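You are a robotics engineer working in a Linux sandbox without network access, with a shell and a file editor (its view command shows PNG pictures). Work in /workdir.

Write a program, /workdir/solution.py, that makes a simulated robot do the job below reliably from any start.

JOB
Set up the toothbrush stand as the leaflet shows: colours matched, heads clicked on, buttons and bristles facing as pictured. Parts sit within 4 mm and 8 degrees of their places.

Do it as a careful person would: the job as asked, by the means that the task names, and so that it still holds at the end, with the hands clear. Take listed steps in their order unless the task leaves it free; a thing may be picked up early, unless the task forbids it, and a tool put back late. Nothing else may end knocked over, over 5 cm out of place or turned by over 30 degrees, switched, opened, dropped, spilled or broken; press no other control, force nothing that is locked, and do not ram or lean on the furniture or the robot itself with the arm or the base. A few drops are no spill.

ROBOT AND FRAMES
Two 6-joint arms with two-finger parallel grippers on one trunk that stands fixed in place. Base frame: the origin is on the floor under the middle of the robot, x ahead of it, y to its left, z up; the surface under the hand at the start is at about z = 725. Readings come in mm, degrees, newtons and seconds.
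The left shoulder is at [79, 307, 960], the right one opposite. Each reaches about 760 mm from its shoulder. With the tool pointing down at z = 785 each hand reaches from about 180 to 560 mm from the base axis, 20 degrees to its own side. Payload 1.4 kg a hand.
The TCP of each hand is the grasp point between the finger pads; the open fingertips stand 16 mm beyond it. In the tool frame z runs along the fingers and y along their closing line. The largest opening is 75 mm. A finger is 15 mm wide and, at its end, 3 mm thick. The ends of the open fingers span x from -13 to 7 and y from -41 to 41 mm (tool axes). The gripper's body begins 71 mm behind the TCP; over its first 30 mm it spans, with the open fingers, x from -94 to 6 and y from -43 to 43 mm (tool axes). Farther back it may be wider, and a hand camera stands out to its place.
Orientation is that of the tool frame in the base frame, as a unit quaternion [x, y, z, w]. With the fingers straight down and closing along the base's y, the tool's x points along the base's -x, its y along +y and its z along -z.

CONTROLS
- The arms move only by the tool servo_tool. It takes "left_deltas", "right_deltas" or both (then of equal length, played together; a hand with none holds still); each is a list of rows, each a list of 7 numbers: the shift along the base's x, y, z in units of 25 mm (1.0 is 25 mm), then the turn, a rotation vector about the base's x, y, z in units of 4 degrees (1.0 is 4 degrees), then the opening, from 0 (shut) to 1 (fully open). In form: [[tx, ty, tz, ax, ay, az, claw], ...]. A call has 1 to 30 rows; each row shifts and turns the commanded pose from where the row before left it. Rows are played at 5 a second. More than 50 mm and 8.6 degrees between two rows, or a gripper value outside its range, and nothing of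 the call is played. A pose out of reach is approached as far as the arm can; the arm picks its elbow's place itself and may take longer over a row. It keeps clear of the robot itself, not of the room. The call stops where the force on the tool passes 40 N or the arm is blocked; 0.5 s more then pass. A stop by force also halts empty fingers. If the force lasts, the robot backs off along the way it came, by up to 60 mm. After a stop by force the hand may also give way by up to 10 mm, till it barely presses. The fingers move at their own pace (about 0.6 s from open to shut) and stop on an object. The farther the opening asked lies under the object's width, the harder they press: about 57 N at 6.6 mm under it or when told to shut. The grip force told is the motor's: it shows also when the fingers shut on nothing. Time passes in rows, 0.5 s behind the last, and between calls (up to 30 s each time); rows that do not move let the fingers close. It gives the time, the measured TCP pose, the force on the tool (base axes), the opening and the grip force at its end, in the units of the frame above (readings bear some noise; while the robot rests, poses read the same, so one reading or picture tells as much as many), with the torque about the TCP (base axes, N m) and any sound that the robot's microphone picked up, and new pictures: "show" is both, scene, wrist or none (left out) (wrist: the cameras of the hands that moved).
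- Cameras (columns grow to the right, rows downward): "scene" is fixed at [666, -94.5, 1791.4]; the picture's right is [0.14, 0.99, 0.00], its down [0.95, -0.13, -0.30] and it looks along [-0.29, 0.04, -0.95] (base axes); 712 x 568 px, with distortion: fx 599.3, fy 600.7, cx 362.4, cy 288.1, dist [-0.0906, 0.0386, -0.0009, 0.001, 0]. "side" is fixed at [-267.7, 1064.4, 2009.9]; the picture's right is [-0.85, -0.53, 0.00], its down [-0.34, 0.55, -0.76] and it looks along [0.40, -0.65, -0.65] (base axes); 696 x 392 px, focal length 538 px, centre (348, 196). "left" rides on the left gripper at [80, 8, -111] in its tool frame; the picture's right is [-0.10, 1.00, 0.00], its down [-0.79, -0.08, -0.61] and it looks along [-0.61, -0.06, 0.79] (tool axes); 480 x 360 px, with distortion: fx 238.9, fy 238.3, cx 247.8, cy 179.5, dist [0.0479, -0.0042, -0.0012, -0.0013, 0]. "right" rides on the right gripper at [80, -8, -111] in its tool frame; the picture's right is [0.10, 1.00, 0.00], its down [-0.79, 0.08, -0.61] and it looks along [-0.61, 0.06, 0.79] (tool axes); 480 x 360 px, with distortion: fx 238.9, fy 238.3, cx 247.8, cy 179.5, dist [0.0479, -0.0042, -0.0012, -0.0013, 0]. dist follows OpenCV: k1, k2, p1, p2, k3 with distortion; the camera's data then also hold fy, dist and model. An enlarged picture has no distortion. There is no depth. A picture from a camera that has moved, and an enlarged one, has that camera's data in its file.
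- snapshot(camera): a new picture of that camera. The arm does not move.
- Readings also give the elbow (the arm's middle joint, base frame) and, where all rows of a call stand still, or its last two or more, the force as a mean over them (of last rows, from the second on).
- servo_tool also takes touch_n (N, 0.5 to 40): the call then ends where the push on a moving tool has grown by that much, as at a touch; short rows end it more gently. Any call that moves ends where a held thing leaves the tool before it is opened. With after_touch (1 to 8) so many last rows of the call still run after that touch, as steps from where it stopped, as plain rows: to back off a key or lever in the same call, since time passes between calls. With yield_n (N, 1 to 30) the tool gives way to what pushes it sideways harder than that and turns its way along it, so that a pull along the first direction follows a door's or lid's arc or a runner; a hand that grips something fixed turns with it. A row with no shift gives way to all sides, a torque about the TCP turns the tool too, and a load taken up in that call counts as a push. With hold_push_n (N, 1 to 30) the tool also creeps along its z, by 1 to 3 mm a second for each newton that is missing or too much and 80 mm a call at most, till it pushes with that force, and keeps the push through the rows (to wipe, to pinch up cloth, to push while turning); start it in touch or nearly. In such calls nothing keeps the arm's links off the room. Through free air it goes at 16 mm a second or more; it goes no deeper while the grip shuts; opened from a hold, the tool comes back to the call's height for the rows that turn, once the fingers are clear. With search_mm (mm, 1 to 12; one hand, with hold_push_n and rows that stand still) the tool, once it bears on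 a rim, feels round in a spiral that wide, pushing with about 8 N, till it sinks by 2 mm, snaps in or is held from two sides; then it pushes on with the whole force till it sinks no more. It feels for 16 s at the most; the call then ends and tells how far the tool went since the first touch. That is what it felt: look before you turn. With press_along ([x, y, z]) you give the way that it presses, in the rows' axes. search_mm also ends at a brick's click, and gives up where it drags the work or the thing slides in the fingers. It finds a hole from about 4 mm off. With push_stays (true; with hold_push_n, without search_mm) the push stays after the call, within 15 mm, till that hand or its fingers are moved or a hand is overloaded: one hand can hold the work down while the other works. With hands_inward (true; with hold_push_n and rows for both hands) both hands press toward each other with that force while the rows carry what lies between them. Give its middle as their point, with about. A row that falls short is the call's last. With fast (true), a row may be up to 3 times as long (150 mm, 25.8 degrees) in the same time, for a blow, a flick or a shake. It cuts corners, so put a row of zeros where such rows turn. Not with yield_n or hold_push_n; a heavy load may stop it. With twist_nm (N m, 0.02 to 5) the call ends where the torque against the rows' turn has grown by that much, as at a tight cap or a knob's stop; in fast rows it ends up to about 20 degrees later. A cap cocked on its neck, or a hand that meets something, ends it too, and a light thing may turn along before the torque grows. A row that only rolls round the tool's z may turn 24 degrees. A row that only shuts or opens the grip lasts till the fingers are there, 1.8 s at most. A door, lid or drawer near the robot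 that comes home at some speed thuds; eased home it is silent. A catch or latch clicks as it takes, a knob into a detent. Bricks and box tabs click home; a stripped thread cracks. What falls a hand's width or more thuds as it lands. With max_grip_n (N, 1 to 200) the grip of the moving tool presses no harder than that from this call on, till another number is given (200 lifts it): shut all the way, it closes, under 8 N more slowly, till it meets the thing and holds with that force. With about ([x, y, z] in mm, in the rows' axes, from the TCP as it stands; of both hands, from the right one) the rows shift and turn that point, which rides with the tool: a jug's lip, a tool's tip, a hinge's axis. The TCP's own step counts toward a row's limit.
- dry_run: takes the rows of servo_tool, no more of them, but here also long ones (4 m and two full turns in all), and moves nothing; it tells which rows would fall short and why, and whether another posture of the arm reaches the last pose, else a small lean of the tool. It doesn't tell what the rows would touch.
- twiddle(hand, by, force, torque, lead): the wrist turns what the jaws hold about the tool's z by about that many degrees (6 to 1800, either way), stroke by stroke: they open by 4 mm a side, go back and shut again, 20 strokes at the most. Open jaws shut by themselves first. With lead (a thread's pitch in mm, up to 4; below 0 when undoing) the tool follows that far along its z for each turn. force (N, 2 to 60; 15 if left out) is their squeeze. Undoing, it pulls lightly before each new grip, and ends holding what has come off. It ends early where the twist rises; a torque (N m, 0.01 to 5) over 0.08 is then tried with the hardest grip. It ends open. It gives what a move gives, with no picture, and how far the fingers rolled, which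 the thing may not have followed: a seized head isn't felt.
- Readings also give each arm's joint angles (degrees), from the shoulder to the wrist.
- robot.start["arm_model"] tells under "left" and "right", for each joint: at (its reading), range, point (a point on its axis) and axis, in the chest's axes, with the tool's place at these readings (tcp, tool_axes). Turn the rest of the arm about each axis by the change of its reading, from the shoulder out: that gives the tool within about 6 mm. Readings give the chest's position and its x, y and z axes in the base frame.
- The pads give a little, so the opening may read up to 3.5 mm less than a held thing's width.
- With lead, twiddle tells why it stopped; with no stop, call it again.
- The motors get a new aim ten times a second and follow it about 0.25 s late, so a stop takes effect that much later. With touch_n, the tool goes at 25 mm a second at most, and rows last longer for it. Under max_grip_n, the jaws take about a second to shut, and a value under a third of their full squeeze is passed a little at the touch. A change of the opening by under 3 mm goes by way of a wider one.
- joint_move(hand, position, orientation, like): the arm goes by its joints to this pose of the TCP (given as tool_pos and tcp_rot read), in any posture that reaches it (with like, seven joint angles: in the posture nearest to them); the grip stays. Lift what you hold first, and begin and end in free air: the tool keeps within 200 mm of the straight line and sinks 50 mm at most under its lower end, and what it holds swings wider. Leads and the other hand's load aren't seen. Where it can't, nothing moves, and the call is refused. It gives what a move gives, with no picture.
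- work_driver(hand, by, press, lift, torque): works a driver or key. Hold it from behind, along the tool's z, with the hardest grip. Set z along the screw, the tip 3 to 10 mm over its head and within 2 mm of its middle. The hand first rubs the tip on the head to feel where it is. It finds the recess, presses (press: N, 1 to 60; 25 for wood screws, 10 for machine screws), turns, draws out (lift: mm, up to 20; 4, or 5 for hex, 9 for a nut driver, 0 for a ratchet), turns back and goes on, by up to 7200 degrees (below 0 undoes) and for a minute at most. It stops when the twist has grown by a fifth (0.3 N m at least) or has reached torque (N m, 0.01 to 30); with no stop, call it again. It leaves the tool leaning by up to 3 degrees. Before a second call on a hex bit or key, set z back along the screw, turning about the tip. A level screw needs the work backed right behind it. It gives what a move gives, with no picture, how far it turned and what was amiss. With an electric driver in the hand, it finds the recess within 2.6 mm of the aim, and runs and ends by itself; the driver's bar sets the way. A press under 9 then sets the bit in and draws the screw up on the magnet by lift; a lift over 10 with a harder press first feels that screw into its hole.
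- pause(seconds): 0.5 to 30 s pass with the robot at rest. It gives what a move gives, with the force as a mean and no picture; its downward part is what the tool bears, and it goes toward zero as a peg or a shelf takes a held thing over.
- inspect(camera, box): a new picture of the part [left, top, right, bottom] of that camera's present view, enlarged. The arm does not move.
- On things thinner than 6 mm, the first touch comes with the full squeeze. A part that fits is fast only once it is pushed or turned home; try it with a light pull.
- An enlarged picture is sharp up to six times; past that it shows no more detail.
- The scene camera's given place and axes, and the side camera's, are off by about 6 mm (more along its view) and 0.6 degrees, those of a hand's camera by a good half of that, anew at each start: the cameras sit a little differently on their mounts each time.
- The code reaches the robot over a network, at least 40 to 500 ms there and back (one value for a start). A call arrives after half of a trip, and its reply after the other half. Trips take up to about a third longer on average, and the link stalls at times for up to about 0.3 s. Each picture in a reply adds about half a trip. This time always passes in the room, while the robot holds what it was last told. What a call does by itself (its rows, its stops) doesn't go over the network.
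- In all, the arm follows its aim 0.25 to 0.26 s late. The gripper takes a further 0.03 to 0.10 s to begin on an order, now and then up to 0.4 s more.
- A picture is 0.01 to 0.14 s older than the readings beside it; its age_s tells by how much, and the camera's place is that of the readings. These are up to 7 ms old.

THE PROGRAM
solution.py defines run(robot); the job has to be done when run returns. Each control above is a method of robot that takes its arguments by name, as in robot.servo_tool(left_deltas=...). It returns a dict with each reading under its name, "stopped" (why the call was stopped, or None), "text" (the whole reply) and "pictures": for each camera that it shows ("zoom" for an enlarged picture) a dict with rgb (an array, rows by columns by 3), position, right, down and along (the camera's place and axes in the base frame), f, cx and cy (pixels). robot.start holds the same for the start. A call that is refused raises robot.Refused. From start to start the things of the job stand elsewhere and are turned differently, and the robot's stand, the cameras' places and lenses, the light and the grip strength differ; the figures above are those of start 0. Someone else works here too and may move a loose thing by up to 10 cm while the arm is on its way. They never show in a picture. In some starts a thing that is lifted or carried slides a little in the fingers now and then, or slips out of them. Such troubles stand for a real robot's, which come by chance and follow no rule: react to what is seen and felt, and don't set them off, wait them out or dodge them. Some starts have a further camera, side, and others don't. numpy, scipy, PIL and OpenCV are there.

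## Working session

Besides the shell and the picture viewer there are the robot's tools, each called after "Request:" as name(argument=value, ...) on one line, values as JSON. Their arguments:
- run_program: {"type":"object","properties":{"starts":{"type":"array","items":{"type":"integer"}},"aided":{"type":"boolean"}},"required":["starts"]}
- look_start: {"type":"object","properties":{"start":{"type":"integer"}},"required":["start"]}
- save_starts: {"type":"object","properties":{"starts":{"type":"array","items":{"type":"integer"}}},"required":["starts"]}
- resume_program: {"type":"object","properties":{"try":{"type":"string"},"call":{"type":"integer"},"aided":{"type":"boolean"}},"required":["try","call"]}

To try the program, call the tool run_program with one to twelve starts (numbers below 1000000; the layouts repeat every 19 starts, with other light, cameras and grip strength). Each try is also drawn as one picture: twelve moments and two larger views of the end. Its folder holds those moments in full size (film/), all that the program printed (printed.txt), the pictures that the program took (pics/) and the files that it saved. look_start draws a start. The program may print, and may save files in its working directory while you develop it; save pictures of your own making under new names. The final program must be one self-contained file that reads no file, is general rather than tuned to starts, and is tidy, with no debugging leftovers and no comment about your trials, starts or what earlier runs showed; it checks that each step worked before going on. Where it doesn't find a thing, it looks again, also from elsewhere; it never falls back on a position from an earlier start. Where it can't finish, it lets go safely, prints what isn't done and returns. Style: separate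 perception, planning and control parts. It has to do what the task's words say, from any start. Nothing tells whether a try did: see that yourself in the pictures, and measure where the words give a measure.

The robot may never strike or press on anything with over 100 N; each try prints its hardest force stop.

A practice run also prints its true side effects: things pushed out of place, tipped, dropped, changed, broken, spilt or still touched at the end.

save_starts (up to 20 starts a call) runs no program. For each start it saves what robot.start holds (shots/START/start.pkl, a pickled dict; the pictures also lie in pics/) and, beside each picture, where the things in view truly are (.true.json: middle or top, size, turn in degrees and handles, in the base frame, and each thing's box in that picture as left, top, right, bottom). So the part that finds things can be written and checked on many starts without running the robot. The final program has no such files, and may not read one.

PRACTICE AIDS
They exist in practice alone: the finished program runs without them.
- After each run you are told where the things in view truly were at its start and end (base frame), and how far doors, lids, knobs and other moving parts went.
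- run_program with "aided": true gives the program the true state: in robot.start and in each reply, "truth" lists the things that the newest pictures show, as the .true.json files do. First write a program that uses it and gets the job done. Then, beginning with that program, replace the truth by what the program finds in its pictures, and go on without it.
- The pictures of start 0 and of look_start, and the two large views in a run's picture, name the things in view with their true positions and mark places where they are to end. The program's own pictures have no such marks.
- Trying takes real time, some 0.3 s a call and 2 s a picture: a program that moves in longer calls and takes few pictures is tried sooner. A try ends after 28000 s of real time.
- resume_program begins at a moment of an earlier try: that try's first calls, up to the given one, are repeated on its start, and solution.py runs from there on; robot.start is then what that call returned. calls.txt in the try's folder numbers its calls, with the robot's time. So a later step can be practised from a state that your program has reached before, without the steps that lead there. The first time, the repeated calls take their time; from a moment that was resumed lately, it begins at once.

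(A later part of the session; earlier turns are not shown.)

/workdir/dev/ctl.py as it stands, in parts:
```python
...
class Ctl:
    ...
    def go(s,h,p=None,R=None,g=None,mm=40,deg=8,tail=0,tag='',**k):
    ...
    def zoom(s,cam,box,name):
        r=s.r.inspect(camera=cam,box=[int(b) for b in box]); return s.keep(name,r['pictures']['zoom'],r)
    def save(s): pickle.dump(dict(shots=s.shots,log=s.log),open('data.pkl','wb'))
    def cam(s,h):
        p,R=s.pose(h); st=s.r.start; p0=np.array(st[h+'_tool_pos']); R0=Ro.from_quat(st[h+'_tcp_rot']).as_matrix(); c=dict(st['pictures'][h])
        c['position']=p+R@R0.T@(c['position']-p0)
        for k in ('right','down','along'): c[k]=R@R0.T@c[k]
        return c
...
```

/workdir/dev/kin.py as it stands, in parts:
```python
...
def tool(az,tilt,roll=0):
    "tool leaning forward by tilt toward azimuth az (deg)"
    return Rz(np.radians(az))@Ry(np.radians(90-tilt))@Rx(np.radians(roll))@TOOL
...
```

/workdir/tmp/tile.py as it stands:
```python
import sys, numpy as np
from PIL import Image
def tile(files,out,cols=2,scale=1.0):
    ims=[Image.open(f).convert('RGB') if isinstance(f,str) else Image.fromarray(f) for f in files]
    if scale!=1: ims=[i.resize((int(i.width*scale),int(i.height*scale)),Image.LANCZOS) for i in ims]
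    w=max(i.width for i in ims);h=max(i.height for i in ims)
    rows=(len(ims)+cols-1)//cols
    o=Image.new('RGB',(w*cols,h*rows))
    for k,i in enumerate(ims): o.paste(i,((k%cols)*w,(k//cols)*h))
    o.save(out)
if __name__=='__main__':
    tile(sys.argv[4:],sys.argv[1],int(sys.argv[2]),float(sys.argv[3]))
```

View /workdir/tmp/a.png

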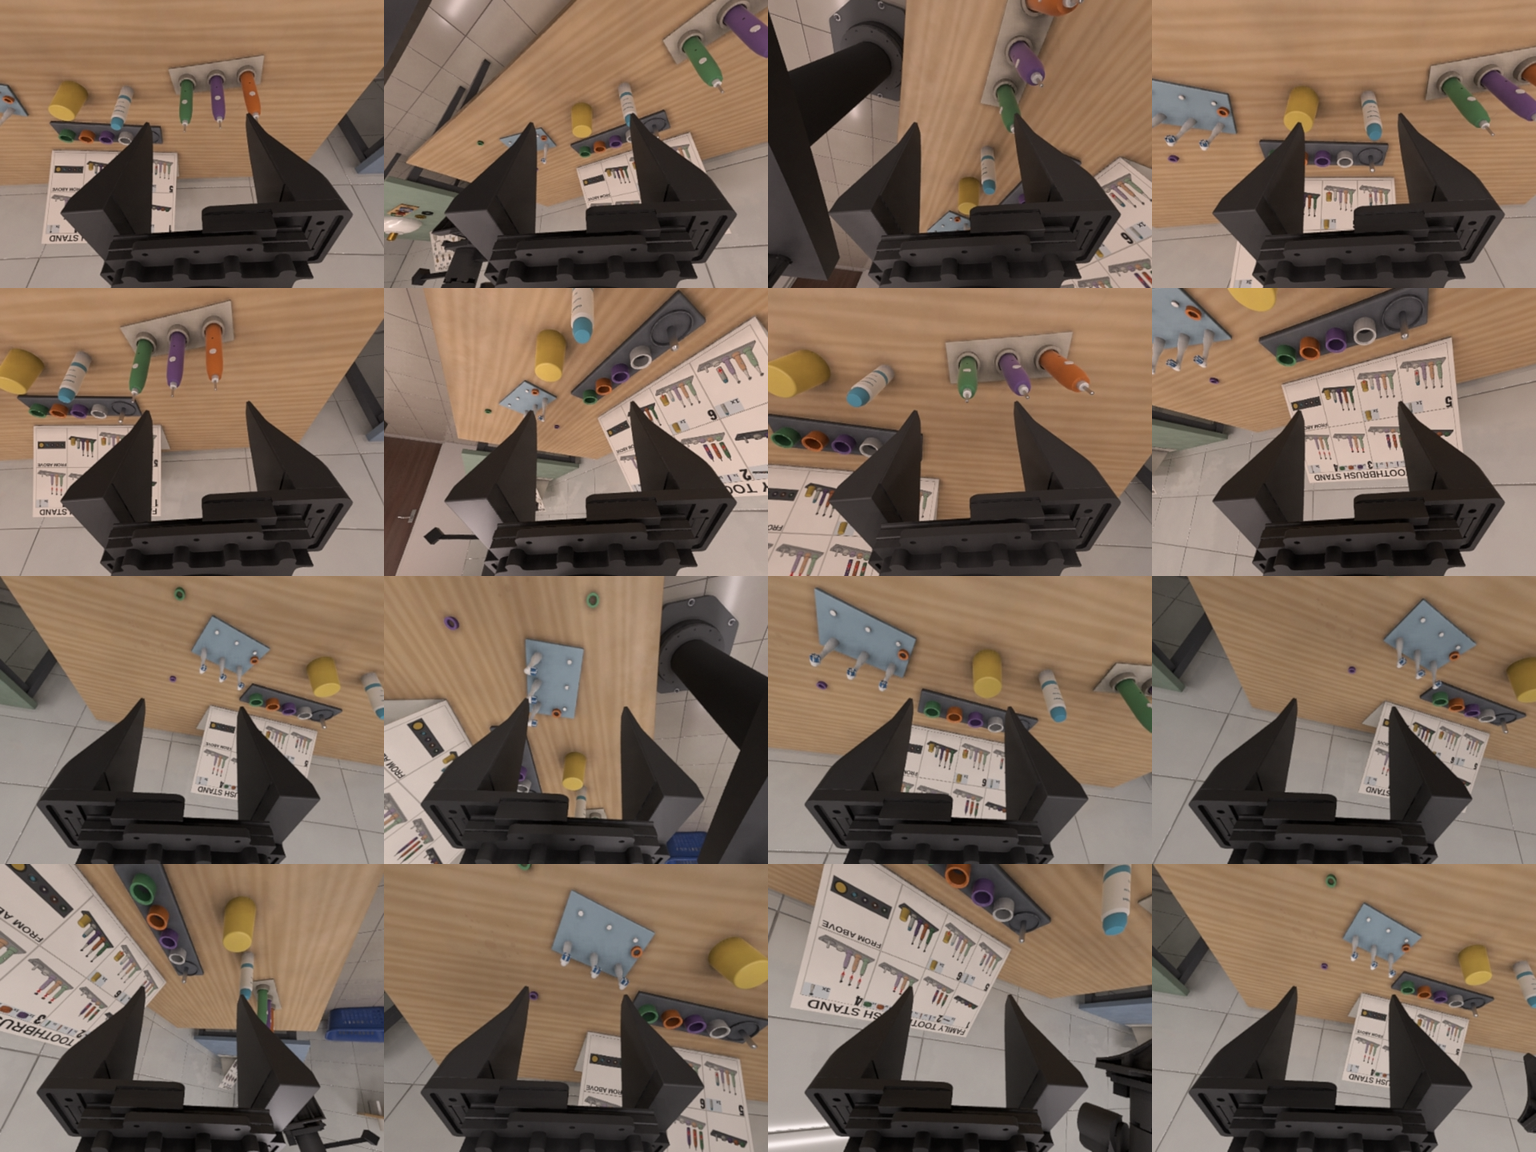

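```bash
mkdir -p /workdir/src; cd /workdir; cat > src/10_geometry.py <<'E'
import itertools

import cv2
import numpy as np
from scipy import ndimage
from scipy.spatial import ConvexHull
from scipy.spatial.transform import Rotation

# =====================================================================
# Geometry. Poses are 4 x 4 matrices in mm; a twist is (shift, turn in rad).
# =====================================================================

DEG = np.pi / 180
UP = np.array([0.0, 0.0, 1.0])


def norm(vectors):
    return np.linalg.norm(vectors, axis=-1)


def unit(vectors):
    return vectors / np.maximum(norm(vectors), 1e-9)[..., None]


def wrap(degrees):
    return (degrees + 180) % 360 - 180


def frame(rotation=np.eye(3), position=(0, 0, 0)):
    rotation, position = np.asarray(rotation, float), np.asarray(position, float)
    pose = np.zeros(np.broadcast_shapes(rotation.shape[:-2], position.shape[:-1]) + (4, 4))
    pose[..., :3, :3], pose[..., :3, 3], pose[..., 3, 3] = rotation, position, 1
    return pose


def shift(x=0.0, y=0.0, z=0.0):
    return frame(position=np.stack(np.broadcast_arrays(x, y, z), -1))


def turn(axis, degrees):
    """Pose turned about axis 'x', 'y' or 'z'; degrees may be an array."""
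    angle = np.asarray(degrees, float) * DEG
    i, j = {'x': (1, 2), 'y': (2, 0), 'z': (0, 1)}[axis]
    pose = np.tile(np.eye(4), angle.shape + (1, 1))
    pose[..., i, i] = pose[..., j, j] = np.cos(angle)
    pose[..., j, i], pose[..., i, j] = np.sin(angle), -np.sin(angle)
    return pose


def inverse(pose):
    back = np.swapaxes(pose[..., :3, :3], -1, -2)
    return frame(back, -(back @ pose[..., :3, 3:])[..., 0])


def apply(pose, points):
    """Points (n, 3) carried by one pose or by each of a stack of poses."""
    return points @ np.swapaxes(pose[..., :3, :3], -1, -2) + pose[..., None, :3, 3]


def from_twist(twist):
    return frame(Rotation.from_rotvec(twist[3:]).as_matrix(), twist[:3])


def to_twist(pose):
    return np.r_[pose[:3, 3], Rotation.from_matrix(pose[:3, :3]).as_rotvec()]


def adjoint(pose):
    """Carries a twist from the pose's own axes into those it is given in."""
    rotation = pose[:3, :3]
    matrix = np.zeros((6, 6))
    matrix[:3, :3] = matrix[3:, 3:] = rotation
    matrix[:3, 3:] = np.cross(pose[:3, 3], rotation.T).T
    return matrix


def gap_between(a, b):
    """Shift (mm) and rotation vector (degrees) from pose a to pose b, in base axes."""
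    return b[:3, 3] - a[:3, 3], Rotation.from_matrix(b[:3, :3] @ a[:3, :3].T).as_rotvec() / DEG


def moved(pose, offset=(0, 0, 0), rotation=(0, 0, 0)):
    """The pose shifted, and turned about its own origin, in base axes."""
    spin = Rotation.from_rotvec(np.asarray(rotation, float) * DEG).as_matrix()
    return frame(spin @ pose[..., :3, :3], pose[..., :3, 3] + offset)


def yaw_of(pose):
    return np.arctan2(pose[..., 1, 0], pose[..., 0, 0]) / DEG


def lean_of(pose):
    return np.arccos(np.clip(pose[..., 2, 2], -1, 1)) / DEG


def spread(xy, z, lean, yaw):
    """Standard deviations of a twist from mm and degrees."""
    return np.array([xy, xy, z, lean * DEG, lean * DEG, yaw * DEG])


# ---------------------------------------------------------------------
# The arms: base yaw, shoulder, elbow, wrist pitch, wrist yaw, roll (degrees)
# ---------------------------------------------------------------------

HANDS = ('left', 'right')
OTHER = {'left': 'right', 'right': 'left'}
ARM_BASE = {'left': np.array([60.0, 300.0, 960.0]), 'right': np.array([60.0, -300.0, 960.0])}
SHOULDER, UPPER_ARM, FOREARM, WRIST, HAND = 20.0, 264.0, (245.0, 60.0), 74.0, (166.3, 44.0)
JOINT_AXES = 'zyyyzx'
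JOINT_LOW = np.array([-148, -88, -88, -88, -88, -118])
JOINT_HIGH = np.array([148, 118, 85, 88, 88, 118])
LINKS = [shift(SHOULDER), shift(z=UPPER_ARM), shift(FOREARM[0], 0, FOREARM[1]), shift(WRIST), shift(),
         shift(HAND[0], 0, -HAND[1]) @ turn('y', 90)]


def arm_frames(hand, joints):
    """The frames of the six joints and, last, the tool."""
    pose, frames = frame(position=ARM_BASE[hand]), []
    for index, (axis, link) in enumerate(zip(JOINT_AXES, LINKS)):
        pose = pose @ turn(axis, joints[..., index])
        frames.append(pose)
        pose = pose @ link
    return frames + [pose]


def arm_jacobian(hand, joints):
    """Twist of the tool in its own axes for one radian of each joint."""
    *frames, tool = arm_frames(hand, joints)
    axes = np.array([pose[:3, 'xyz'.index(axis)] for pose, axis in zip(frames, JOINT_AXES)])
    levers = tool[:3, 3] - np.array([pose[:3, 3] for pose in frames])
    return np.vstack([(np.cross(axes, levers) @ tool[:3, :3]).T, (axes @ tool[:3, :3]).T])


def arm_joints(hand, tool):
    """Joint angles for tool poses, and how far (mm) the wrist is inside its reach."""
    centre = tool[..., :3, 3] - HAND[1] * tool[..., :3, 0] - HAND[0] * tool[..., :3, 2] - ARM_BASE[hand]
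    yaw = np.arctan2(centre[..., 1], centre[..., 0]) / DEG
    wrist = turn('z', -yaw) @ tool @ turn('y', -90)
    pitch = np.arctan2(-wrist[..., 2, 0], wrist[..., 0, 0])
    swing = np.arcsin(np.clip(wrist[..., 1, 0], -1, 1))
    roll = np.arctan2(-wrist[..., 1, 2], wrist[..., 1, 1])
    out = norm(centre[..., :2]) - SHOULDER - WRIST * np.cos(pitch)
    up = centre[..., 2] + WRIST * np.sin(pitch)
    span, forearm = np.hypot(out, up), np.hypot(*FOREARM)
    rise = np.arctan2(up, out) + np.arccos(np.clip(
        (UPPER_ARM ** 2 + span ** 2 - forearm ** 2) / (2 * UPPER_ARM * span), -1, 1))
    slope = np.arctan2(FOREARM[1], FOREARM[0]) - np.arctan2(up - UPPER_ARM * np.sin(rise),
                                                            out - UPPER_ARM * np.cos(rise))
    shoulder = np.pi / 2 - rise
    joints = np.stack([yaw * DEG, shoulder, slope - shoulder, pitch - slope, swing, roll], -1) / DEG
    return wrap(joints), UPPER_ARM + forearm - span


def tool_pose(position, heading, tilt):
    """Fingers down, leaning forward by tilt toward the heading, closing level."""
    return frame((turn('z', heading) @ turn('y', 180 - np.asarray(tilt)))[..., :3, :3], position)


E
cat > src/20_models.py <<'E'
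# =====================================================================
# Models: every thing is a list of convex solids in its own frame, with the
# origin in the middle of its foot, z up and the front toward -y.
# =====================================================================

TABLE_Z = 725.0
COLOURS = ('green', 'orange', 'purple')


class Solid:
    """A convex solid of one colour. The outline of a traced one is matched in pictures."""

    def __init__(self, colour, points, traced=True):
        hull = ConvexHull(points)
        self.colour, self.traced = colour, traced
        self.points = np.asarray(points, float)[hull.vertices]
        self.planes = np.unique(hull.equations.round(4), axis=0)
        self.centre = (self.points.min(0) + self.points.max(0)) / 2
        self.radius = norm(self.points - self.centre).max()

    def entry(self, origin, rays):
        """Where each unit ray from the origin enters the solid; inf where it misses."""
        depth = np.full(len(rays), np.inf)
        offset = self.centre - origin
        near = offset @ offset - (rays @ offset) ** 2 < self.radius ** 2
        if near.any():
            slope = rays[near] @ self.planes[:, :3].T
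            reach = -(self.planes[:, :3] @ origin + self.planes[:, 3]) / np.where(slope == 0, 1e-9, slope)
            enter = np.where(slope < 0, reach, -np.inf).max(1)
            leave = np.where(slope >= 0, reach, np.inf).min(1)
            depth[near] = np.where((enter < leave) & (enter > 0), enter, np.inf)
        return depth


def lathe(colour, profile, pose=np.eye(4), traced=True):
    """Solid of revolution from (radius, height) pairs."""
    angles = np.linspace(0, 2 * np.pi, 48 if traced else 12, endpoint=False)
    rims = [np.c_[radius * np.cos(angles), radius * np.sin(angles), np.full(len(angles), z)]
            for radius, z in profile]
    return Solid(colour, apply(pose, np.vstack(rims)), traced)


def block(colour, xs, ys, zs, traced=True):
    return Solid(colour, np.array(list(itertools.product(xs, ys, zs)), float), traced)


def plate(colour, length, width, height, bevel):
    corners = [(sx * (length / 2 - a), sy * (width / 2 - b), z)
               for sx in (-1, 1) for sy in (-1, 1)
               for a, b, z in ((bevel, 0, bevel), (0, bevel, bevel), (bevel, bevel, 0), (bevel, 0, height - bevel),
                               (0, bevel, height - bevel), (bevel, bevel, height))]
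    return Solid(colour, np.array(corners))


def facing_front(z):
    """Pose whose z points to the front at this height."""
    return shift(z=z) @ turn('x', 90)


SOCKET_X = {'green': -115.0, 'orange': -61.0, 'purple': -7.0, 'white': 47.0}
PEG_X, STAND_FLOOR, SOCKET_TOP, PEG_TOP = 110.0, 12.0, 35.0, 60.0
HOLDER_X, HOLDER_FLOOR, HOLDER_TOP = (-65.0, 0.0, 65.0), 6.0, 20.0
RACK_X, RACK_Y, RACK_FLOOR, RACK_TOP = (-50.0, 0.0, 50.0), 25.0, 8.0, 22.0
SHOULDER_Z, NECK_Z, HANDLE_TOP, BUTTON_Z = 122.0, 130.0, 148.0, 80.0


def stand_solids():
    sockets = [lathe(colour, [(18.75, STAND_FLOOR), (18.75, SOCKET_TOP)], shift(x)) for colour, x in SOCKET_X.items()]
    return [plate('slate', 305, 80, STAND_FLOOR, 1.5), *sockets,
            lathe('steel', [(6, STAND_FLOOR), (6, PEG_TOP)], shift(PEG_X), traced=False)]


def holder_solids():
    cups = [lathe('white', [(19, HOLDER_FLOOR), (19, HOLDER_TOP)], shift(x), traced=False) for x in HOLDER_X]
    return [plate('white', 200, 70, HOLDER_FLOOR, 0.5), *cups]


def rack_solids():
    return [plate('sky', 150, 100, RACK_FLOOR, 0.5)]


def handle_solids(colour):
    return [lathe(colour, [(12.5, 0), (12.5, 100), (10, SHOULDER_Z)]),
            lathe('white', [(5, SHOULDER_Z), (5, NECK_Z)]),
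            lathe('steel', [(2, NECK_Z), (2, HANDLE_TOP)], traced=False),
            lathe('white', [(4.5, 11.5), (4.5, 13.5)], facing_front(BUTTON_Z))]


def ring_solids(colour):
    return [lathe(colour, [(9, 0), (9, 8)])]


def head_solids():
    return [lathe('white', [(6.5, 0), (6, 15), (3.5, 35)]),
            lathe('white', [(3.5, 35), (3.2, 60)]),
            lathe('white', [(7, -4), (7, 1)], facing_front(64)),
            lathe('bristle', [(6.5, 1), (6.5, 10)], facing_front(64), traced=False)]


def dispenser_solids():
    return [lathe('white', [(14, 0), (14, 30)]), lathe('teal', [(14, 30), (14, 40)]),
            lathe('white', [(14, 40), (14, 96)]), lathe('teal', [(12, 96), (12, 108), (9, 116)])]


def beaker_solids():
    return [lathe('yellow', [(28, 0), (24, 76)])]


E
cat > src/30_belief.py <<'E'
# =====================================================================
# Perception, part 1: one Kalman filter over the errors of the arms and the
# cameras and over the poses of all things.
# =====================================================================


class Node:
    """A frame that hangs on a parent (None: the room) and may have solids."""

    def __init__(self, name, local, parent=None, solids=()):
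        self.name, self.local, self.parent, self.solids = name, local, parent, list(solids)
        self.slots = None

    @property
    def pose(self):
        return self.local if self.parent is None else self.parent.pose @ self.local

    def jacobian(self, size):
        """Twist of this frame, in its own axes, for a change of each state."""
        matrix = np.zeros((6, size))
        if self.parent is not None:
            matrix += adjoint(inverse(self.local)) @ self.parent.jacobian(size)
        if self.slots is not None:
            matrix[:, self.slots] += np.eye(6)
        return matrix

    def correct(self, change):
        self.local = self.local @ from_twist(change)

    def rides_on(self, node):
        return self is node or (self.parent is not None and self.parent.rides_on(node))


class Belief:
    def __init__(self):
        self.nodes, self.covariance = [], np.zeros((0, 0))

    def add(self, node, deviation):
        size = len(self.covariance)
        node.slots = np.arange(size, size + len(deviation))
        self.covariance = np.pad(self.covariance, (0, len(deviation)))
        self.nodes.append(node)
        self.loosen(node, deviation)
        return node

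    def loosen(self, node, deviation):
        self.covariance[node.slots, node.slots] += np.square(deviation)

    def reset(self, node, parent, local, deviation):
        """Forgets all that was known of a node and starts it anew."""
        node.parent, node.local = parent, local
        self.covariance[node.slots, :] = self.covariance[:, node.slots] = 0
        self.loosen(node, deviation)

    def relative(self, node, reference):
        """Pose of the node in the reference's frame (None: the room), with its Jacobian."""
        size = len(self.covariance)
        if reference is None:
            return node.pose, node.jacobian(size)
        pose = inverse(reference.pose) @ node.pose
        return pose, node.jacobian(size) - adjoint(inverse(pose)) @ reference.jacobian(size)

    def doubt(self, node, reference):
        jacobian = self.relative(node, reference)[1]
        return jacobian @ self.covariance @ jacobian.T

    def hang(self, node, parent):
        """From now on the node moves with this parent; it stays where it is."""
        node.local, jacobian = self.relative(node, parent)
        node.parent = parent
        self.covariance[node.slots, :] = jacobian @ self.covariance
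        self.covariance[:, node.slots] = self.covariance @ jacobian.T

    def update(self, jacobian, information, pull):
        """Takes in a measurement of jacobian @ state, given as information and information @ value."""
        shared = self.covariance @ jacobian.T
        gain = shared @ np.linalg.inv(np.eye(len(pull)) + information @ jacobian @ shared)
        change = gain @ pull
        self.covariance -= gain @ information @ shared.T
        self.covariance = (self.covariance + self.covariance.T) / 2
        for node in self.nodes:
            node.correct(change[node.slots])

    def pin(self, node, reference, pose, deviation):
        """Takes in that the node lies at this pose in the reference's frame."""
        now, jacobian = self.relative(node, reference)
        information = np.diag(1 / np.square(deviation))
        self.update(jacobian, information, information @ to_twist(inverse(now) @ pose))


E
cat > src/40_vision.py <<'E'
# =====================================================================
# Perception, part 2: colours in a picture, and outlines matched to it.
# =====================================================================

# Colours as (log red/green, log blue/green, log brightness) against the table's wood: mean, deviation.
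PALETTE = {
    'wood': ((0.0, 0.0, -0.05), (0.035, 0.05, 0.22)),
    'green': ((-0.65, -0.1, -0.55), (0.2, 0.12, 0.35)),
    'orange': ((0.4, -0.45, -0.4), (0.14, 0.17, 0.35)),
    'purple': ((0.15, 0.75, -0.55), (0.1, 0.16, 0.35)),
    'yellow': ((-0.02, -0.5, -0.1), (0.05, 0.15, 0.25)),
    'teal': ((-0.65, 0.38, -0.3), (0.18, 0.08, 0.3)),
    'white': ((-0.13, 0.2, 0.1), (0.04, 0.06, 0.3)),
    'sky': ((-0.35, 0.36, 0.0), (0.05, 0.05, 0.2)),
    'slate': ((-0.19, 0.33, -0.7), (0.04, 0.06, 0.22)),
    'black': ((-0.12, 0.22, -1.3), (0.05, 0.07, 0.35)),
}


def colour_features(rgb):
    logs = np.log(np.asarray(rgb, np.float32) + 6)
    red, green, blue = logs[..., 0], logs[..., 1], logs[..., 2]
    return np.stack([red - green, blue - green, (red + green + blue) / 3], -1)


def wood_colour(pictures):
    """The commonest warm colour in the pictures: the table, which serves as the white balance."""
    features = np.vstack([colour_features(picture['rgb'][::4, ::4]).reshape(-1, 3) for picture in pictures])
    warm = features[(features[:, 0] - features[:, 1] > 0.24) & (features[:, 2] > 4.0)]
    if not len(warm):
        return None
    colour = np.median(warm, 0)
    for _ in range(5):
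        colour = np.median(warm[np.argsort(norm((warm - colour) * (1, 1, 0.1)))[:len(warm) // 2 + 1]], 0)
    return colour


def picture_pose(picture):
    axes = np.column_stack([picture['right'], picture['down'], picture['along']])
    return frame(Rotation.from_matrix(axes).as_matrix(), picture['position'])


def sample(image, pixels):
    """Bilinear samples of an image at an array (..., 2) of pixels."""
    flat = pixels.reshape(-1, 2).astype(np.float32)
    rows = np.resize(flat, (len(flat) // 1024 + 1, 1024, 2))
    values = cv2.remap(image, rows, None, cv2.INTER_LINEAR, borderMode=cv2.BORDER_REPLICATE)
    return values.reshape(-1, *image.shape[2:])[:len(flat)].reshape(pixels.shape[:-1] + image.shape[2:])


class View:
    """A picture without distortion, with each pixel's share in each colour."""

    def __init__(self, picture, camera, wood):
        self.camera, self.focal = camera, float(picture['f'])
        self.centre = np.array([picture['cx'], picture['cy']]) - 0.5
        self.rgb = picture['rgb'].astype(np.float32)
        self.size = np.array(self.rgb.shape[1::-1])
        if picture.get('dist') is not None:
            lens, ideal = (np.array([[self.focal, 0, self.centre[0]], [0, fy, self.centre[1]], [0, 0, 1]])
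                           for fy in (picture['fy'], self.focal))
            maps = cv2.initUndistortRectifyMap(lens, np.array(picture['dist'], float), None, ideal,
                                               tuple(map(int, self.size)), cv2.CV_32FC1)
            self.rgb = cv2.remap(self.rgb, *maps, cv2.INTER_CUBIC, borderMode=cv2.BORDER_REPLICATE).clip(0, 255)
        self.features = colour_features(cv2.GaussianBlur(self.rgb, (0, 0), 0.7)) - wood.astype(np.float32)
        likelihood = {name: (1 + np.square((self.features - np.float32(mean)) / np.float32(deviation)).sum(-1) / 8)
                      ** -5.5 / np.float32(np.prod(deviation)) for name, (mean, deviation) in PALETTE.items()}
        total = sum(likelihood.values()) + 0.5
        self.share = {name: value / total for name, value in likelihood.items()}

    def project(self, points):
        return self.centre + self.focal * points[..., :2] / np.maximum(points[..., 2:], 1)

    def rays(self, pixels):
        flat = (pixels - self.centre) / self.focal
        return unit(np.concatenate([flat, np.ones(flat.shape[:-1] + (1,))], -1))

    def contains(self, pixels, border=3):
        return ((pixels > border) & (pixels < self.size - 1 - border)).all(-1)

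    def motion(self, pose, points):
        """How the pixels of a thing's points move with its twist: (n, 2, 6)."""
        seen = apply(pose, points)
        lens = np.zeros((len(points), 2, 3))
        lens[:, 0, 0] = lens[:, 1, 1] = 1
        lens[:, :, 2] = -seen[:, :2] / seen[:, 2:]
        linear = lens * (self.focal / seen[:, 2])[:, None, None] @ pose[:3, :3]
        return np.concatenate([linear, np.cross(points[:, None], linear)], -1)


def first_hits(rays, placed):
    """For rays from the camera: depth and index of the nearest of (solid, pose in the camera's frame)."""
    depth, index = np.full(len(rays), np.inf), np.full(len(rays), -1)
    for number, (solid, pose) in enumerate(placed):
        entry = solid.entry(-pose[:3, 3] @ pose[:3, :3], rays @ pose[:3, :3])
        nearer = entry < depth
        depth[nearer], index[nearer] = entry[nearer], number
    return depth, index


class Outline:
    """Points on the visible outline of a thing, with outward normals and the colour inside."""

    def __init__(self, view, solids, pose, others):
        placed = [(solid, pose) for solid in solids] + others
        pieces = [piece for number, solid in enumerate(solids)
                  if solid.traced and (piece := self._trace(view, solid, pose, number)) is not None]
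        if not pieces:
            self.points = np.zeros((0, 3))
            return
        points, normals, owner, inset, pitch = (np.concatenate(column) for column in zip(*pieces))
        seen = apply(pose, points)
        pixels, step = view.project(seen), normals * inset[:, None]
        depth, hit = first_hits(view.rays(np.vstack([pixels - step, pixels + step])), placed)
        inner, outer = np.split(hit, 2)
        colours = np.array([solid.colour for solid, _ in placed] + ['nothing'])
        covered = (outer >= len(solids)) & (depth[len(points):] < norm(seen) - 4)
        keep = (inner == owner) & (colours[outer] != colours[owner]) & ~covered
        self.points, self.normals, self.inset, self.pitch = points[keep], normals[keep], inset[keep], pitch[keep]
        self.owner, self.colours = owner[keep], colours[owner[keep]]

    @staticmethod
    def _trace(view, solid, pose, number):
        seen = apply(pose, solid.points)
        if seen[:, 2].min() < 10:
            return None
        pixels = view.project(seen)
        order = cv2.convexHull(pixels.astype(np.float32), returnPoints=False).ravel()
        corners, ends = pixels[order], np.roll(order, -1)
        sides = pixels[ends] - corners
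        lengths = norm(sides)
        thickness = 2 * cv2.contourArea(corners.astype(np.float32)) / lengths.sum()
        spacing = np.clip(min(lengths.sum(), 1500) / 120, 2, None)
        along = np.arange(spacing / 2, lengths.sum(), spacing)
        side = np.searchsorted(np.cumsum(lengths), along)
        part = (along - (np.cumsum(lengths) - lengths)[side]) / lengths[side]
        first, last = order[side], ends[side]
        part = part * seen[first, 2] / (part * seen[first, 2] + (1 - part) * seen[last, 2])
        points = solid.points[first] + part[:, None] * (solid.points[last] - solid.points[first])
        normals = unit(sides[side]) @ [[0, -1], [1, 0]]
        seen = apply(pose, points)
        keep = view.contains(view.project(seen), 5)
        if thickness < 1.2 or not keep.any():
            return None
        count = keep.sum()
        return (points[keep], normals[keep], np.full(count, number),
                np.full(count, np.clip(0.5 * thickness, 1.3, 3.0)), spacing * seen[keep, 2] / view.focal)

    def __len__(self):
        return len(self.points)

    def shares(self, view, pixels):
        """Each point's own colour's share at pixels (n, ..., 2)."""
        values = np.zeros(pixels.shape[:-1], np.float32)
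        for colour in set(self.colours):
            chosen = self.colours == colour
            values[chosen] = sample(view.share[colour], pixels[chosen])
        return values

    def contrast(self, view, pixels):
        """How much more of its own colour lies just inside than just outside each point, at pixels (n, k, 2)."""
        step = (self.normals * self.inset[:, None])[:, None]
        return self.shares(view, pixels - step) - self.shares(view, pixels + step)

    def edges(self, view, pixels, reach):
        """The best edge near each pixel along its normal: offset and quality from 0 to 1."""
        offsets = np.arange(-2 * reach - 3, 2 * reach + 3.1, 0.5)
        line = pixels[:, None] + offsets[:, None] * self.normals[:, None]
        across = (self.normals @ [[0, 1], [-1, 0]])[:, None]
        profile = sum(sample(view.rgb, line + side * across) for side in (-0.8, 0, 0.8)) / 3
        slope = 2 * ndimage.gaussian_filter1d(profile, 1.5, axis=1, order=1)
        strength = np.sqrt(np.square(slope).sum(-1) - 0.6 * np.square(slope.sum(-1)) / 3)
        before, middle, after = strength[:, :-2], strength[:, 1:-1], strength[:, 2:]
        quality = ((middle > before) & (middle >= after)) * middle ** 2 / (middle ** 2 + 9) \
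            * np.sqrt(self.contrast(view, line[:, 1:-1]).clip(0, 1))
        best = (quality * np.sqrt(middle) * np.exp(-0.5 * (offsets[1:-1] / reach) ** 2)).argmax(1)
        at = np.arange(len(best)), best
        fine = 0.25 * (before[at] - after[at]) / np.minimum(before[at] - 2 * middle[at] + after[at], -1e-6)
        return offsets[1:-1][best] + fine.clip(-0.25, 0.25), quality[at]


class Match:
    """A thing's outline fitted to a view, starting from its expected pose in the camera's frame.

    twist is the correction to that pose, information what the view tells of it, and support the share
    of the visible outline that was found."""

    def __init__(self, view, solids, pose, doubt, others):
        self.twist, self.information, self.support, self.count = np.zeros(6), np.zeros((6, 6)), 0.0, 0
        self.pull, self.surprise = np.zeros(6), 0.0
        outline = Outline(view, solids, pose, others)
        if len(outline) < 8:
            return
        prior = np.linalg.inv(doubt + np.diag(spread(0.02, 0.02, 0.01, 0.01) ** 2))
        slide, blur = self._slide(view, outline, pose, doubt)
        for round_, reach in enumerate((np.clip(blur, 2.5, 12), np.clip(blur / 2, 2, 6), 2.0, 1.5)):
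            now = pose @ from_twist(self.twist)
            if round_ in (1, 3):
                outline = Outline(view, solids, now, others)
                if len(outline) < 8:
                    self.count = 0
                    return
            self._fit(view, outline, now, prior, slide if round_ == 0 else np.zeros(2), reach)
        self.outline, self.count, self.surprise = outline, len(outline), self.twist @ prior @ self.twist

    @staticmethod
    def _slide(view, outline, pose, doubt):
        """The shift of the whole outline that fits best, and how much it may still be out of shape."""
        motion = view.motion(pose, outline.points)
        common = motion.mean(0)
        scatter = common @ doubt @ common.T + np.eye(2)
        rest = np.einsum('ni,nij->nj', outline.normals, motion - common)
        blur = 1.5 * np.sqrt(np.percentile(np.einsum('ni,ij,nj->n', rest, doubt, rest), 80))
        pixels = view.project(apply(pose, outline.points))
        slide, span = np.zeros(2), np.minimum(3.5 * np.sqrt(np.diag(scatter)), 150)
        while True:
            step = max(1.0, span.max() / 16)
            slides = slide + np.stack(np.meshgrid(*[np.arange(-(s // step), s // step + 1) * step for s in span]),
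                                      -1).reshape(-1, 2)
            width = (outline.normals * np.maximum(outline.inset, 0.7 * max(step, blur))[:, None])[:, None]
            spots = pixels[:, None] + slides
            score = (outline.shares(view, spots - width) - outline.shares(view, spots + width)).mean(0)
            score -= 0.008 * np.einsum('ni,ij,nj->n', slides, np.linalg.inv(scatter), slides)
            slide = slides[score.argmax()]
            if step <= 1.5:
                return slide, blur
            span = np.full(2, 1.5 * step)

    def _fit(self, view, outline, now, prior, slide, reach):
        seen = apply(now, outline.points)
        offsets, quality = outline.edges(view, view.project(seen) + slide, reach)
        rows = np.einsum('ni,nij->nj', outline.normals, view.motion(now, outline.points))
        wanted = offsets + outline.normals @ slide + rows @ self.twist
        rows = np.c_[rows, np.ones(len(rows))]                  # the last unknown: how far all edges swell
        noise = np.hypot(0.3, 0.08 * view.focal / seen[:, 2])
        weight = quality * np.minimum(outline.pitch / 8, 1) / noise ** 2
        prior = np.pad(prior, (0, 1))
        prior[6, 6] = 1 / 0.3 ** 2
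        miss = offsets
        for scale in np.geomspace(2 * reach, max(reach / 2, 0.7), 6):
            trust = weight / (1 + (miss / np.maximum(scale, 1.5 * noise)) ** 2) ** 2
            normal, pull = rows.T * trust @ rows, rows.T * trust @ wanted
            solution = np.linalg.solve(normal + prior, pull)
            miss = wanted - rows @ solution
        swell = normal[:6, 6] / (normal[6, 6] + prior[6, 6])
        self.twist = solution[:6]
        self.information, self.pull = normal[:6, :6] - np.outer(swell, normal[6, :6]), pull[:6] - swell * pull[6]
        self.found = (quality > 0.25) & (np.abs(miss) < np.maximum(1.2, 3 * noise))
        self.support, self.miss = self.found.mean(), miss + solution[6]


E
cat > dev/load.py <<'E'
import glob,sys,types,os
sys.path.insert(0,'/workdir/tmp')
def source(): return ''.join(open(f).read() for f in sorted(glob.glob('/workdir/src/*.py')))
S=types.ModuleType('S'); sys.modules['S']=S
for f in sorted(glob.glob('/workdir/src/*.py')): exec(compile(open(f).read(),f,'exec'),S.__dict__)
globals().update({k:v for k,v in S.__dict__.items() if not k.startswith('__')})
import pickle,json
from PIL import Image
from tile import tile
np.set_printoptions(precision=2,suppress=True,linewidth=200)
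def overlay(view,items,k=2):
    "items: (match,pose)"
    im=cv2.resize(view.rgb.astype('u1'),None,fx=k,fy=k,interpolation=cv2.INTER_CUBIC)
    for m,pose in items:
        if not m.count: continue
        px=view.project(apply(pose,m.outline.points))
        for p,f in zip(px,m.found):
            cv2.circle(im,tuple(int(v) for v in ((p+.5)*k-.5)*16),12,(0,255,255) if f else (255,0,0),-1,cv2.LINE_AA,4)
    return im
E
cat > tmp/q.py <<'E'
import sys; sys.path.insert(0,'dev')
from load import *
D=pickle.load(open('runs/005_start0/data.pkl','rb'))
np.set_printoptions(precision=5)
for sh in D['shots'][:3]:
    p=sh['pic']; print(sh['name'],{k:v for k,v in p.items() if k!='rgb'}); r=sh['read']; h='left'
    T=frame(Rotation.from_quat(r[h+'_tcp_rot']).as_matrix(),r[h+'_tool_pos']); print(r[h+'_tcp_rot'],inverse(T)@picture_pose(p))
    q,_=arm_joints(h,T); print(q,r[h+'_joint angles'],to_twist(inverse(T)@arm_frames(h,q)[-1]))
print(tool_pose((0,0,0),0,0))
E
python3 tmp/q.py
```

```text
l1 {'position': array([239.4, 321.7, 948.4]), 'right': array([0.2387, 0.9684, 0.0728]), 'down': array([ 0.1137, -0.1023,  0.9883]), 'along': array([ 0.9644, -0.2275, -0.1346]), 'f': 238.9, 'cx': 247.8, 'cy': 179.5, 'fy': 238.3, 'dist': array([ 0.0479, -0.0042, -0.0012, -0.0013,  0.    ]), 'model': 'radial', 'age_s': 0.115}
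[0.08, 0.921, -0.03, 0.379] [[  -0.09741   -0.78755   -0.6085    79.60213]
 [   0.99524   -0.07614   -0.06077    8.67964]
 [   0.00153   -0.61153    0.79122 -111.376  ]
 [   0.         0.         0.         1.     ]]
[  1.03853 -18.42529  51.4204   12.78162  -7.38595   7.96293] [-1.0, -18.4, 0.0, 141.4, 12.8, 82.6, -7.9] [ 0.  0.  0.  0. -0.  0.]
l1a {'position': array([239.4, 321.7, 948.3]), 'right': array([0.2387, 0.9684, 0.0727]), 'down': array([ 0.1138, -0.1023,  0.9883]), 'along': array([ 0.9644, -0.2276, -0.1346]), 'f': 895.0, 'cx': 314.6, 'cy': 509.9, 'age_s': 0.13}
[0.08, 0.921, -0.03, 0.379] [[  -0.09739   -0.78758   -0.60846   79.67248]
 [   0.99524   -0.07608   -0.06082    8.6791 ]
 [   0.00161   -0.61149    0.79125 -111.30493]
 [   0.         0.         0.         1.     ]]
[  1.03853 -18.42529  51.4204   12.78162  -7.38595   7.96293] [-1.0, -18.4, 0.0, 141.4, 12.8, 82.6, -7.9] [ 0.  0.  0.  0. -0.  0.]
l1b {'position': array([239.4, 321.7, 948.3]), 'right': array([0.2388, 0.9684, 0.0727]), 'down': array([ 0.1138, -0.1023,  0.9883]), 'along': array([ 0.9644, -0.2276, -0.1347]), 'f': 546.5, 'cx': 293.3, 'cy': 406.4, 'age_s': 0.111}
[0.08, 0.921, -0.03, 0.379] [[  -0.09743   -0.78761   -0.60842   79.67248]
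 [   0.99524   -0.07609   -0.06087    8.6791 ]
 [   0.00165   -0.61145    0.79128 -111.30493]
 [   0.         0.         0.         1.     ]]
[  1.03853 -18.42529  51.4204   12.78162  -7.38595   7.96293] [-1.0, -18.4, 0.0, 141.4, 12.8, 82.6, -7.9] [ 0.  0.  0.  0. -0.  0.]
[[-1.  0.  0.  0.]
 [ 0.  1.  0.  0.]
 [-0.  0. -1.  0.]
 [ 0.  0.  0.  1.]]
```

```bash
cd /workdir; python3 tmp/tile.py tmp/a.png 2 1.0 runs/006_start15/s{2,3,4,5}.png
```

```text
(no output)
```

View /workdir/tmp/a.png

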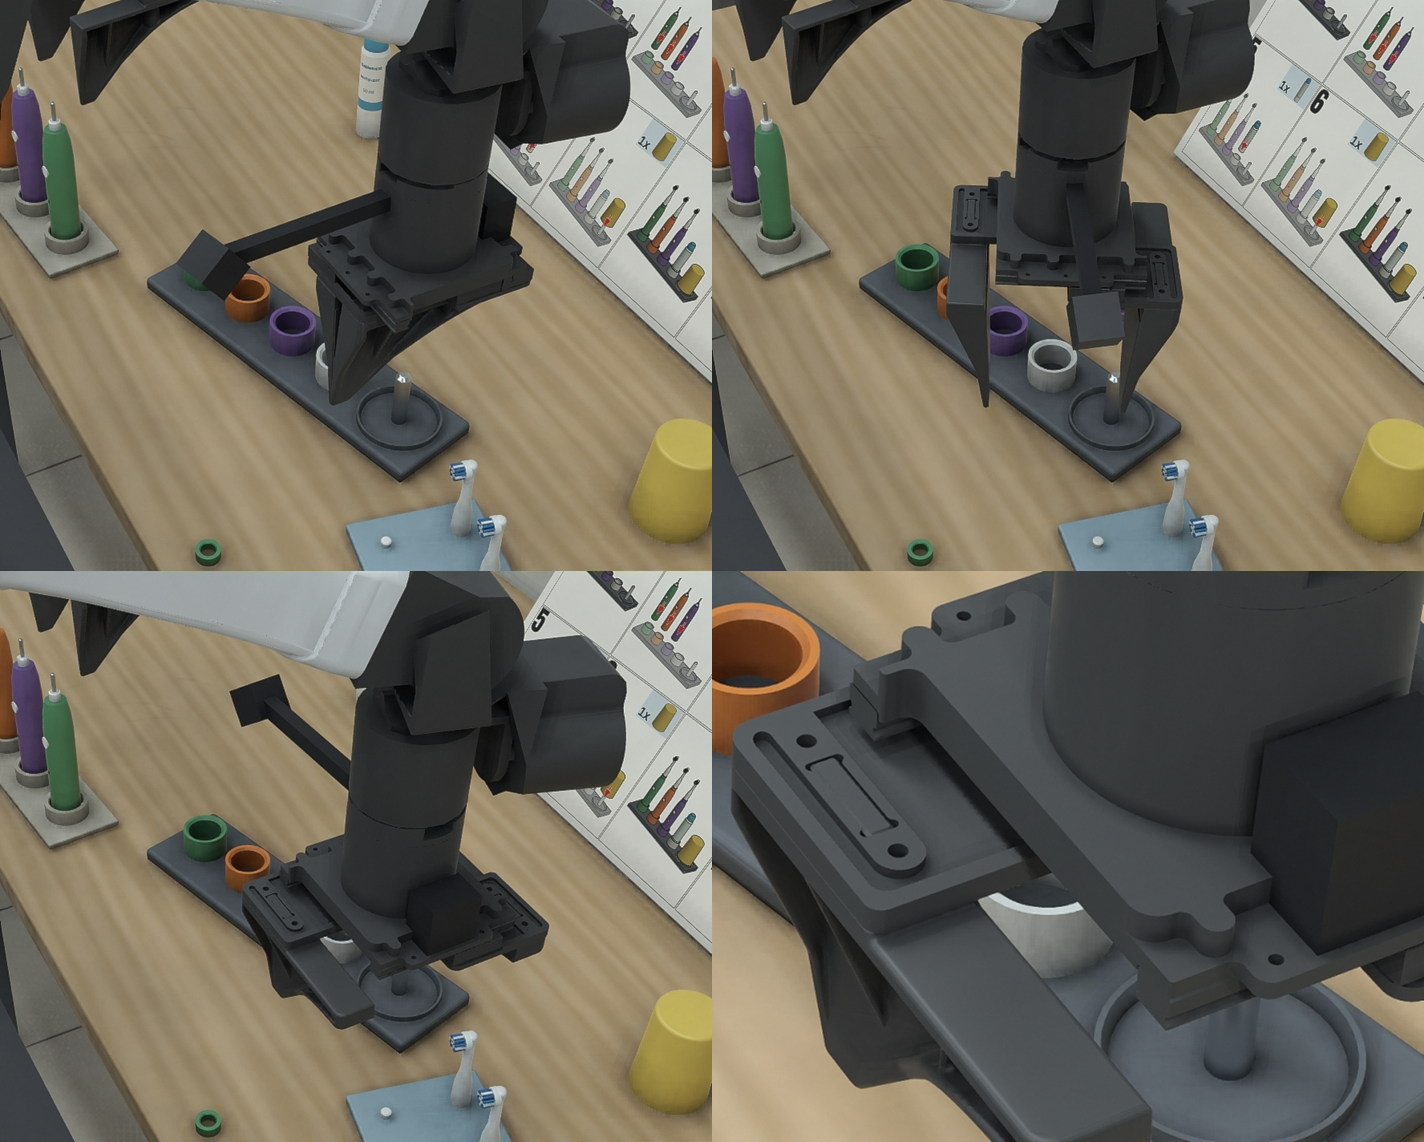

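```bash
cd /workdir; cat > solution.py <<'E'
import sys; sys.path.insert(0,'/workdir/dev')
from ctl import *
def run(robot):
    c=Ctl(robot)
    try: job(c)
    finally: c.save()
def job(c):
    P=np.array([430.,-50,960]); d=np.array([np.cos(np.radians(-55)),np.sin(np.radians(-55)),0])
    c.go('right',P,tool(35,0),1.,tail=1)
    c.go('left',P-180*d+[0,0,70],tool(-55,75),1.,tail=1)
    for i,(az,g) in enumerate([(35,0),(35,1),(-10,1),(-55,1),(-55,.3),(80,.3),(125,.3),(125,1)]):
        c.go('right',P,tool(az,0),g,tail=2)
        c.keep(f'g{i}r',c.r.snapshot(camera='right')['pictures']['right']) if i in (0,1,4) else 0
        c.at('left',P+[0,0,45]+20*np.array([np.cos(np.radians(az)),np.sin(np.radians(az)),0]),85,f'g{i}')
        if i in (0,4): c.at('left',P+[0,0,0],40,f'g{i}z')
    c.go('left',[300,300,1000],tool(0,20),1.)
    Q=np.array([400.,-110,860]); R=tool(30,15)
    c.go('right',Q+[0,0,60],R,1.); c.go('right',Q,R,1.,tail=2)
    for i,o in enumerate([(0,0,0),(4,0,0),(8,0,0),(4,0,0),(0,0,0),(-4,0,0),(0,0,0),(0,4,0),(0,8,0),(0,4,0),(0,0,0),(0,-4,0),(0,0,0),(0,0,4),(0,0,8),(0,0,4),(0,0,0),(0,0,-4)]):
        c.go('right',Q+o,R,1.,tail=2,mm=2)
        c.zoom('right',[100,0,380,210],f'm{i}')
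    for i,w in enumerate([(3,0,0),(0,0,0),(0,3,0),(0,0,0),(0,0,3),(0,0,0)]):
        c.go('right',Q,Ro.from_rotvec(np.radians(w)).as_matrix()@R,1.,tail=2,deg=1)
        c.zoom('right',[100,0,380,210],f'n{i}')
E
```

```text
(no output)
```

Request:
run_program(starts=[0])

```text
start 0: the program ran to its end; ended at 99 s after 74 calls; force stops 0; side effects: none; picture: runs/009_start0/film.png
truly, at the start (base frame, mm): toothbrush stand middle [377.0, -76.0, 755.0], turned -78.0 degrees; toothbrush handle middle [374.0, 147.0, 805.0], turned -100.0 degrees; marker ring middle [328.0, -414.0, 729.0], turned -177.0 degrees; toothbrush handle middle [396.0, 275.0, 805.0], turned -100.0 degrees; marker ring middle [310.0, -317.0, 729.0], turned 138.0 degrees; toothbrush handle middle [385.0, 211.0, 805.0], turned -100.0 degrees; marker ring middle [590.0, -397.0, 729.0], turned -113.0 degrees; toothpaste dispenser middle [517.0, 175.0, 783.0], turned -85.0 degrees; rinsing beaker middle [508.0, 14.0, 763.0], turned -155.0 degrees; brush head middle [440.0, -320.0, 768.0], turned -90.0 degrees; brush head middle [440.0, -370.0, 768.0], turned -90.0 degrees; brush head middle [440.0, -420.0, 768.0], turned -90.0 degrees; handle holder middle [385.0, 211.0, 735.0], turned -100.0 degrees; brush head rack middle [415.0, -370.0, 736.0], turned -90.0 degrees
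truly, at the end (base frame, mm): toothbrush stand middle [377.0, -76.0, 755.0], turned -78.0 degrees; toothbrush handle middle [374.0, 147.0, 805.0], turned -100.0 degrees; marker ring middle [328.0, -414.0, 729.0], turned -177.0 degrees; toothbrush handle middle [396.0, 275.0, 805.0], turned -100.0 degrees; marker ring middle [310.0, -317.0, 729.0], turned 138.0 degrees; toothbrush handle middle [385.0, 211.0, 805.0], turned -100.0 degrees; marker ring middle [590.0, -397.0, 729.0], turned -113.0 degrees; toothpaste dispenser middle [517.0, 175.0, 783.0], turned -85.0 degrees; rinsing beaker middle [508.0, 14.0, 763.0], turned -155.0 degrees; brush head middle [440.0, -320.0, 768.0], turned -90.0 degrees; brush head middle [440.0, -370.0, 768.0], turned -90.0 degrees; brush head middle [440.0, -420.0, 768.0], turned -90.0 degrees; brush head rack middle [415.0, -370.0, 736.0], turned -90.0 degrees; handle holder middle [385.0, 211.0, 735.0], turned -100.0 degrees; leaflet middle [795.0, -64.0, 858.0], turned -96.0 degrees
75.1 0.1  
45s  right cmd [ 404. -110.  860.] err [-31.2 -48.5  13.1] [ 2.3  1.  -8.5] F [-0.8, 0.6, -0.2] w 75.1 0.0  
47s  right cmd [ 408. -110.  860.] err [-31.4 -47.5  13.7] [ 2.4  0.7 -8.5] F [-1.2, 0.0, -0.2] w 75.1 0.0  
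50s  right cmd [ 404. -110.  860.] err [-31.1 -48.2  11.8] [ 2.3  1.1 -8.4] F [0.6, 0.3, 0.2] w 75.1 0.0  
52s  right cmd [ 400. -110.  860.] err [-30.7 -49.   12.6] [ 2.3  1.1 -8.4] F [0.7, 0.2, -0.6] w 75.1 0.0  
54s  right cmd [ 396. -110.  860.] err [-30.5 -48.7  12.6] [ 2.3  1.2 -8.4] F [0.4, 1.2, 0.5] w 75.1 0.1  
57s  right cmd [ 400. -110.  860.] err [-31. -48.  14.] [ 2.5  0.8 -8.5] F [-1.2, -0.3, -0.1] w 75.1 0.0  
59s  right cmd [ 400. -106.  860.] err [-30.8 -48.7  14. ] [ 2.5  0.8 -8.4] F [-0.5, -0.3, 0.3] w 75.1 0.1  
62s  right cmd [ 400. -102.  860.] err [-30.6 -48.9  14.1] [ 2.4  0.9 -8.3] F [0.1, -0.4, -0.2] w 75.1 0.0  
64s  right cmd [ 400. -106.  860.] err [-30.  -46.4  14.1] [ 2.5  0.8 -8.4] F [0.6, -0.4, -0.2] w 75.1 0.1  
66s  right cmd [ 400. -110.  860.] err [-31.1 -48.4  12.1] [ 2.2  1.1 -8.5] F [0.8, 1.1, -0.1] w 75.1 0.0  
68s  right cmd [ 400. -114.  860.] err [-30.1 -47.9  12. ] [ 2.1  0.9 -8.5] F [-0.7, 0.3, 0.6] w 75.1 0.0  
71s  right cmd [ 400. -110.  860.] err [-31.  -49.8  12.2] [ 2.1  1.1 -8.5] F [0.3, -0.7, -0.2] w 75.1 0.0  
73s  right cmd [ 400. -110.  864.] err [-31.2 -49.5  10.4] [ 2.   1.2 -8.5] F [0.3, 0.3, 0.4] w 75.1 0.1  
76s  right cmd [ 400. -110.  868.] err [-31.4 -49.6  10.5] [ 2.1  1.1 -8.5] F [0.7, -0.2, -0.7] w 75.1 0.1  
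78s  right cmd [ 400. -110.  864.] err [-29.8 -48.5  14.5] [ 2.4  0.7 -8.5] F [0.5, 0.2, -0.6] w 75.1 0.1  
80s  right cmd [ 400. -110.  860.] err [-29.8 -48.3  15.6] [ 2.4  0.7 -8.5] F [-1.6, 0.1, -0.5] w 75.1 0.0  
83s  right cmd [ 400. -110.  856.] err [-29.8 -48.8  15.2] [ 2.4  0.7 -8.5] F [0.3, -0.3, 0.6] w 75.1 0.1  
85s  right cmd [ 400. -110.  860.] err [-30.6 -48.7  12.2] [ 1.7  1.4 -8.7] F [0.2, 0.5, -0.3] w 75.1 0.0  
88s  right cmd [ 400. -110.  860.] err [-31.3 -49.   14.1] [ 2.4  1.  -8.4] F [-0.7, 1.1, 0.1] w 75.1 0.0  
91s  right cmd [ 400. -110.  860.] err [-30.4 -49.   14. ] [ 1.8  0.7 -8.7] F [-0.2, 0.1, 0.8] w 75.1 0.0  
94s  right cmd [ 400. -110.  860.] err [-30.7 -48.7  12.5] [ 2.4  1.2 -8.4] F [0.9, -0.1, -0.5] w 75.1 0.0  
96s  right cmd [ 400. -110.  860.] err [-30.6 -49.5  12.7] [ 2.   1.2 -8.9] F [-0.4, 0.3, -0.4] w 75.1 0.0  
99s  right cmd [ 400. -110.  860.] err [-30.5 -48.6  13.2] [ 2.1  1.1 -8.5] F [0.0, 0.4, 0.3] w 75.1 0.1
```

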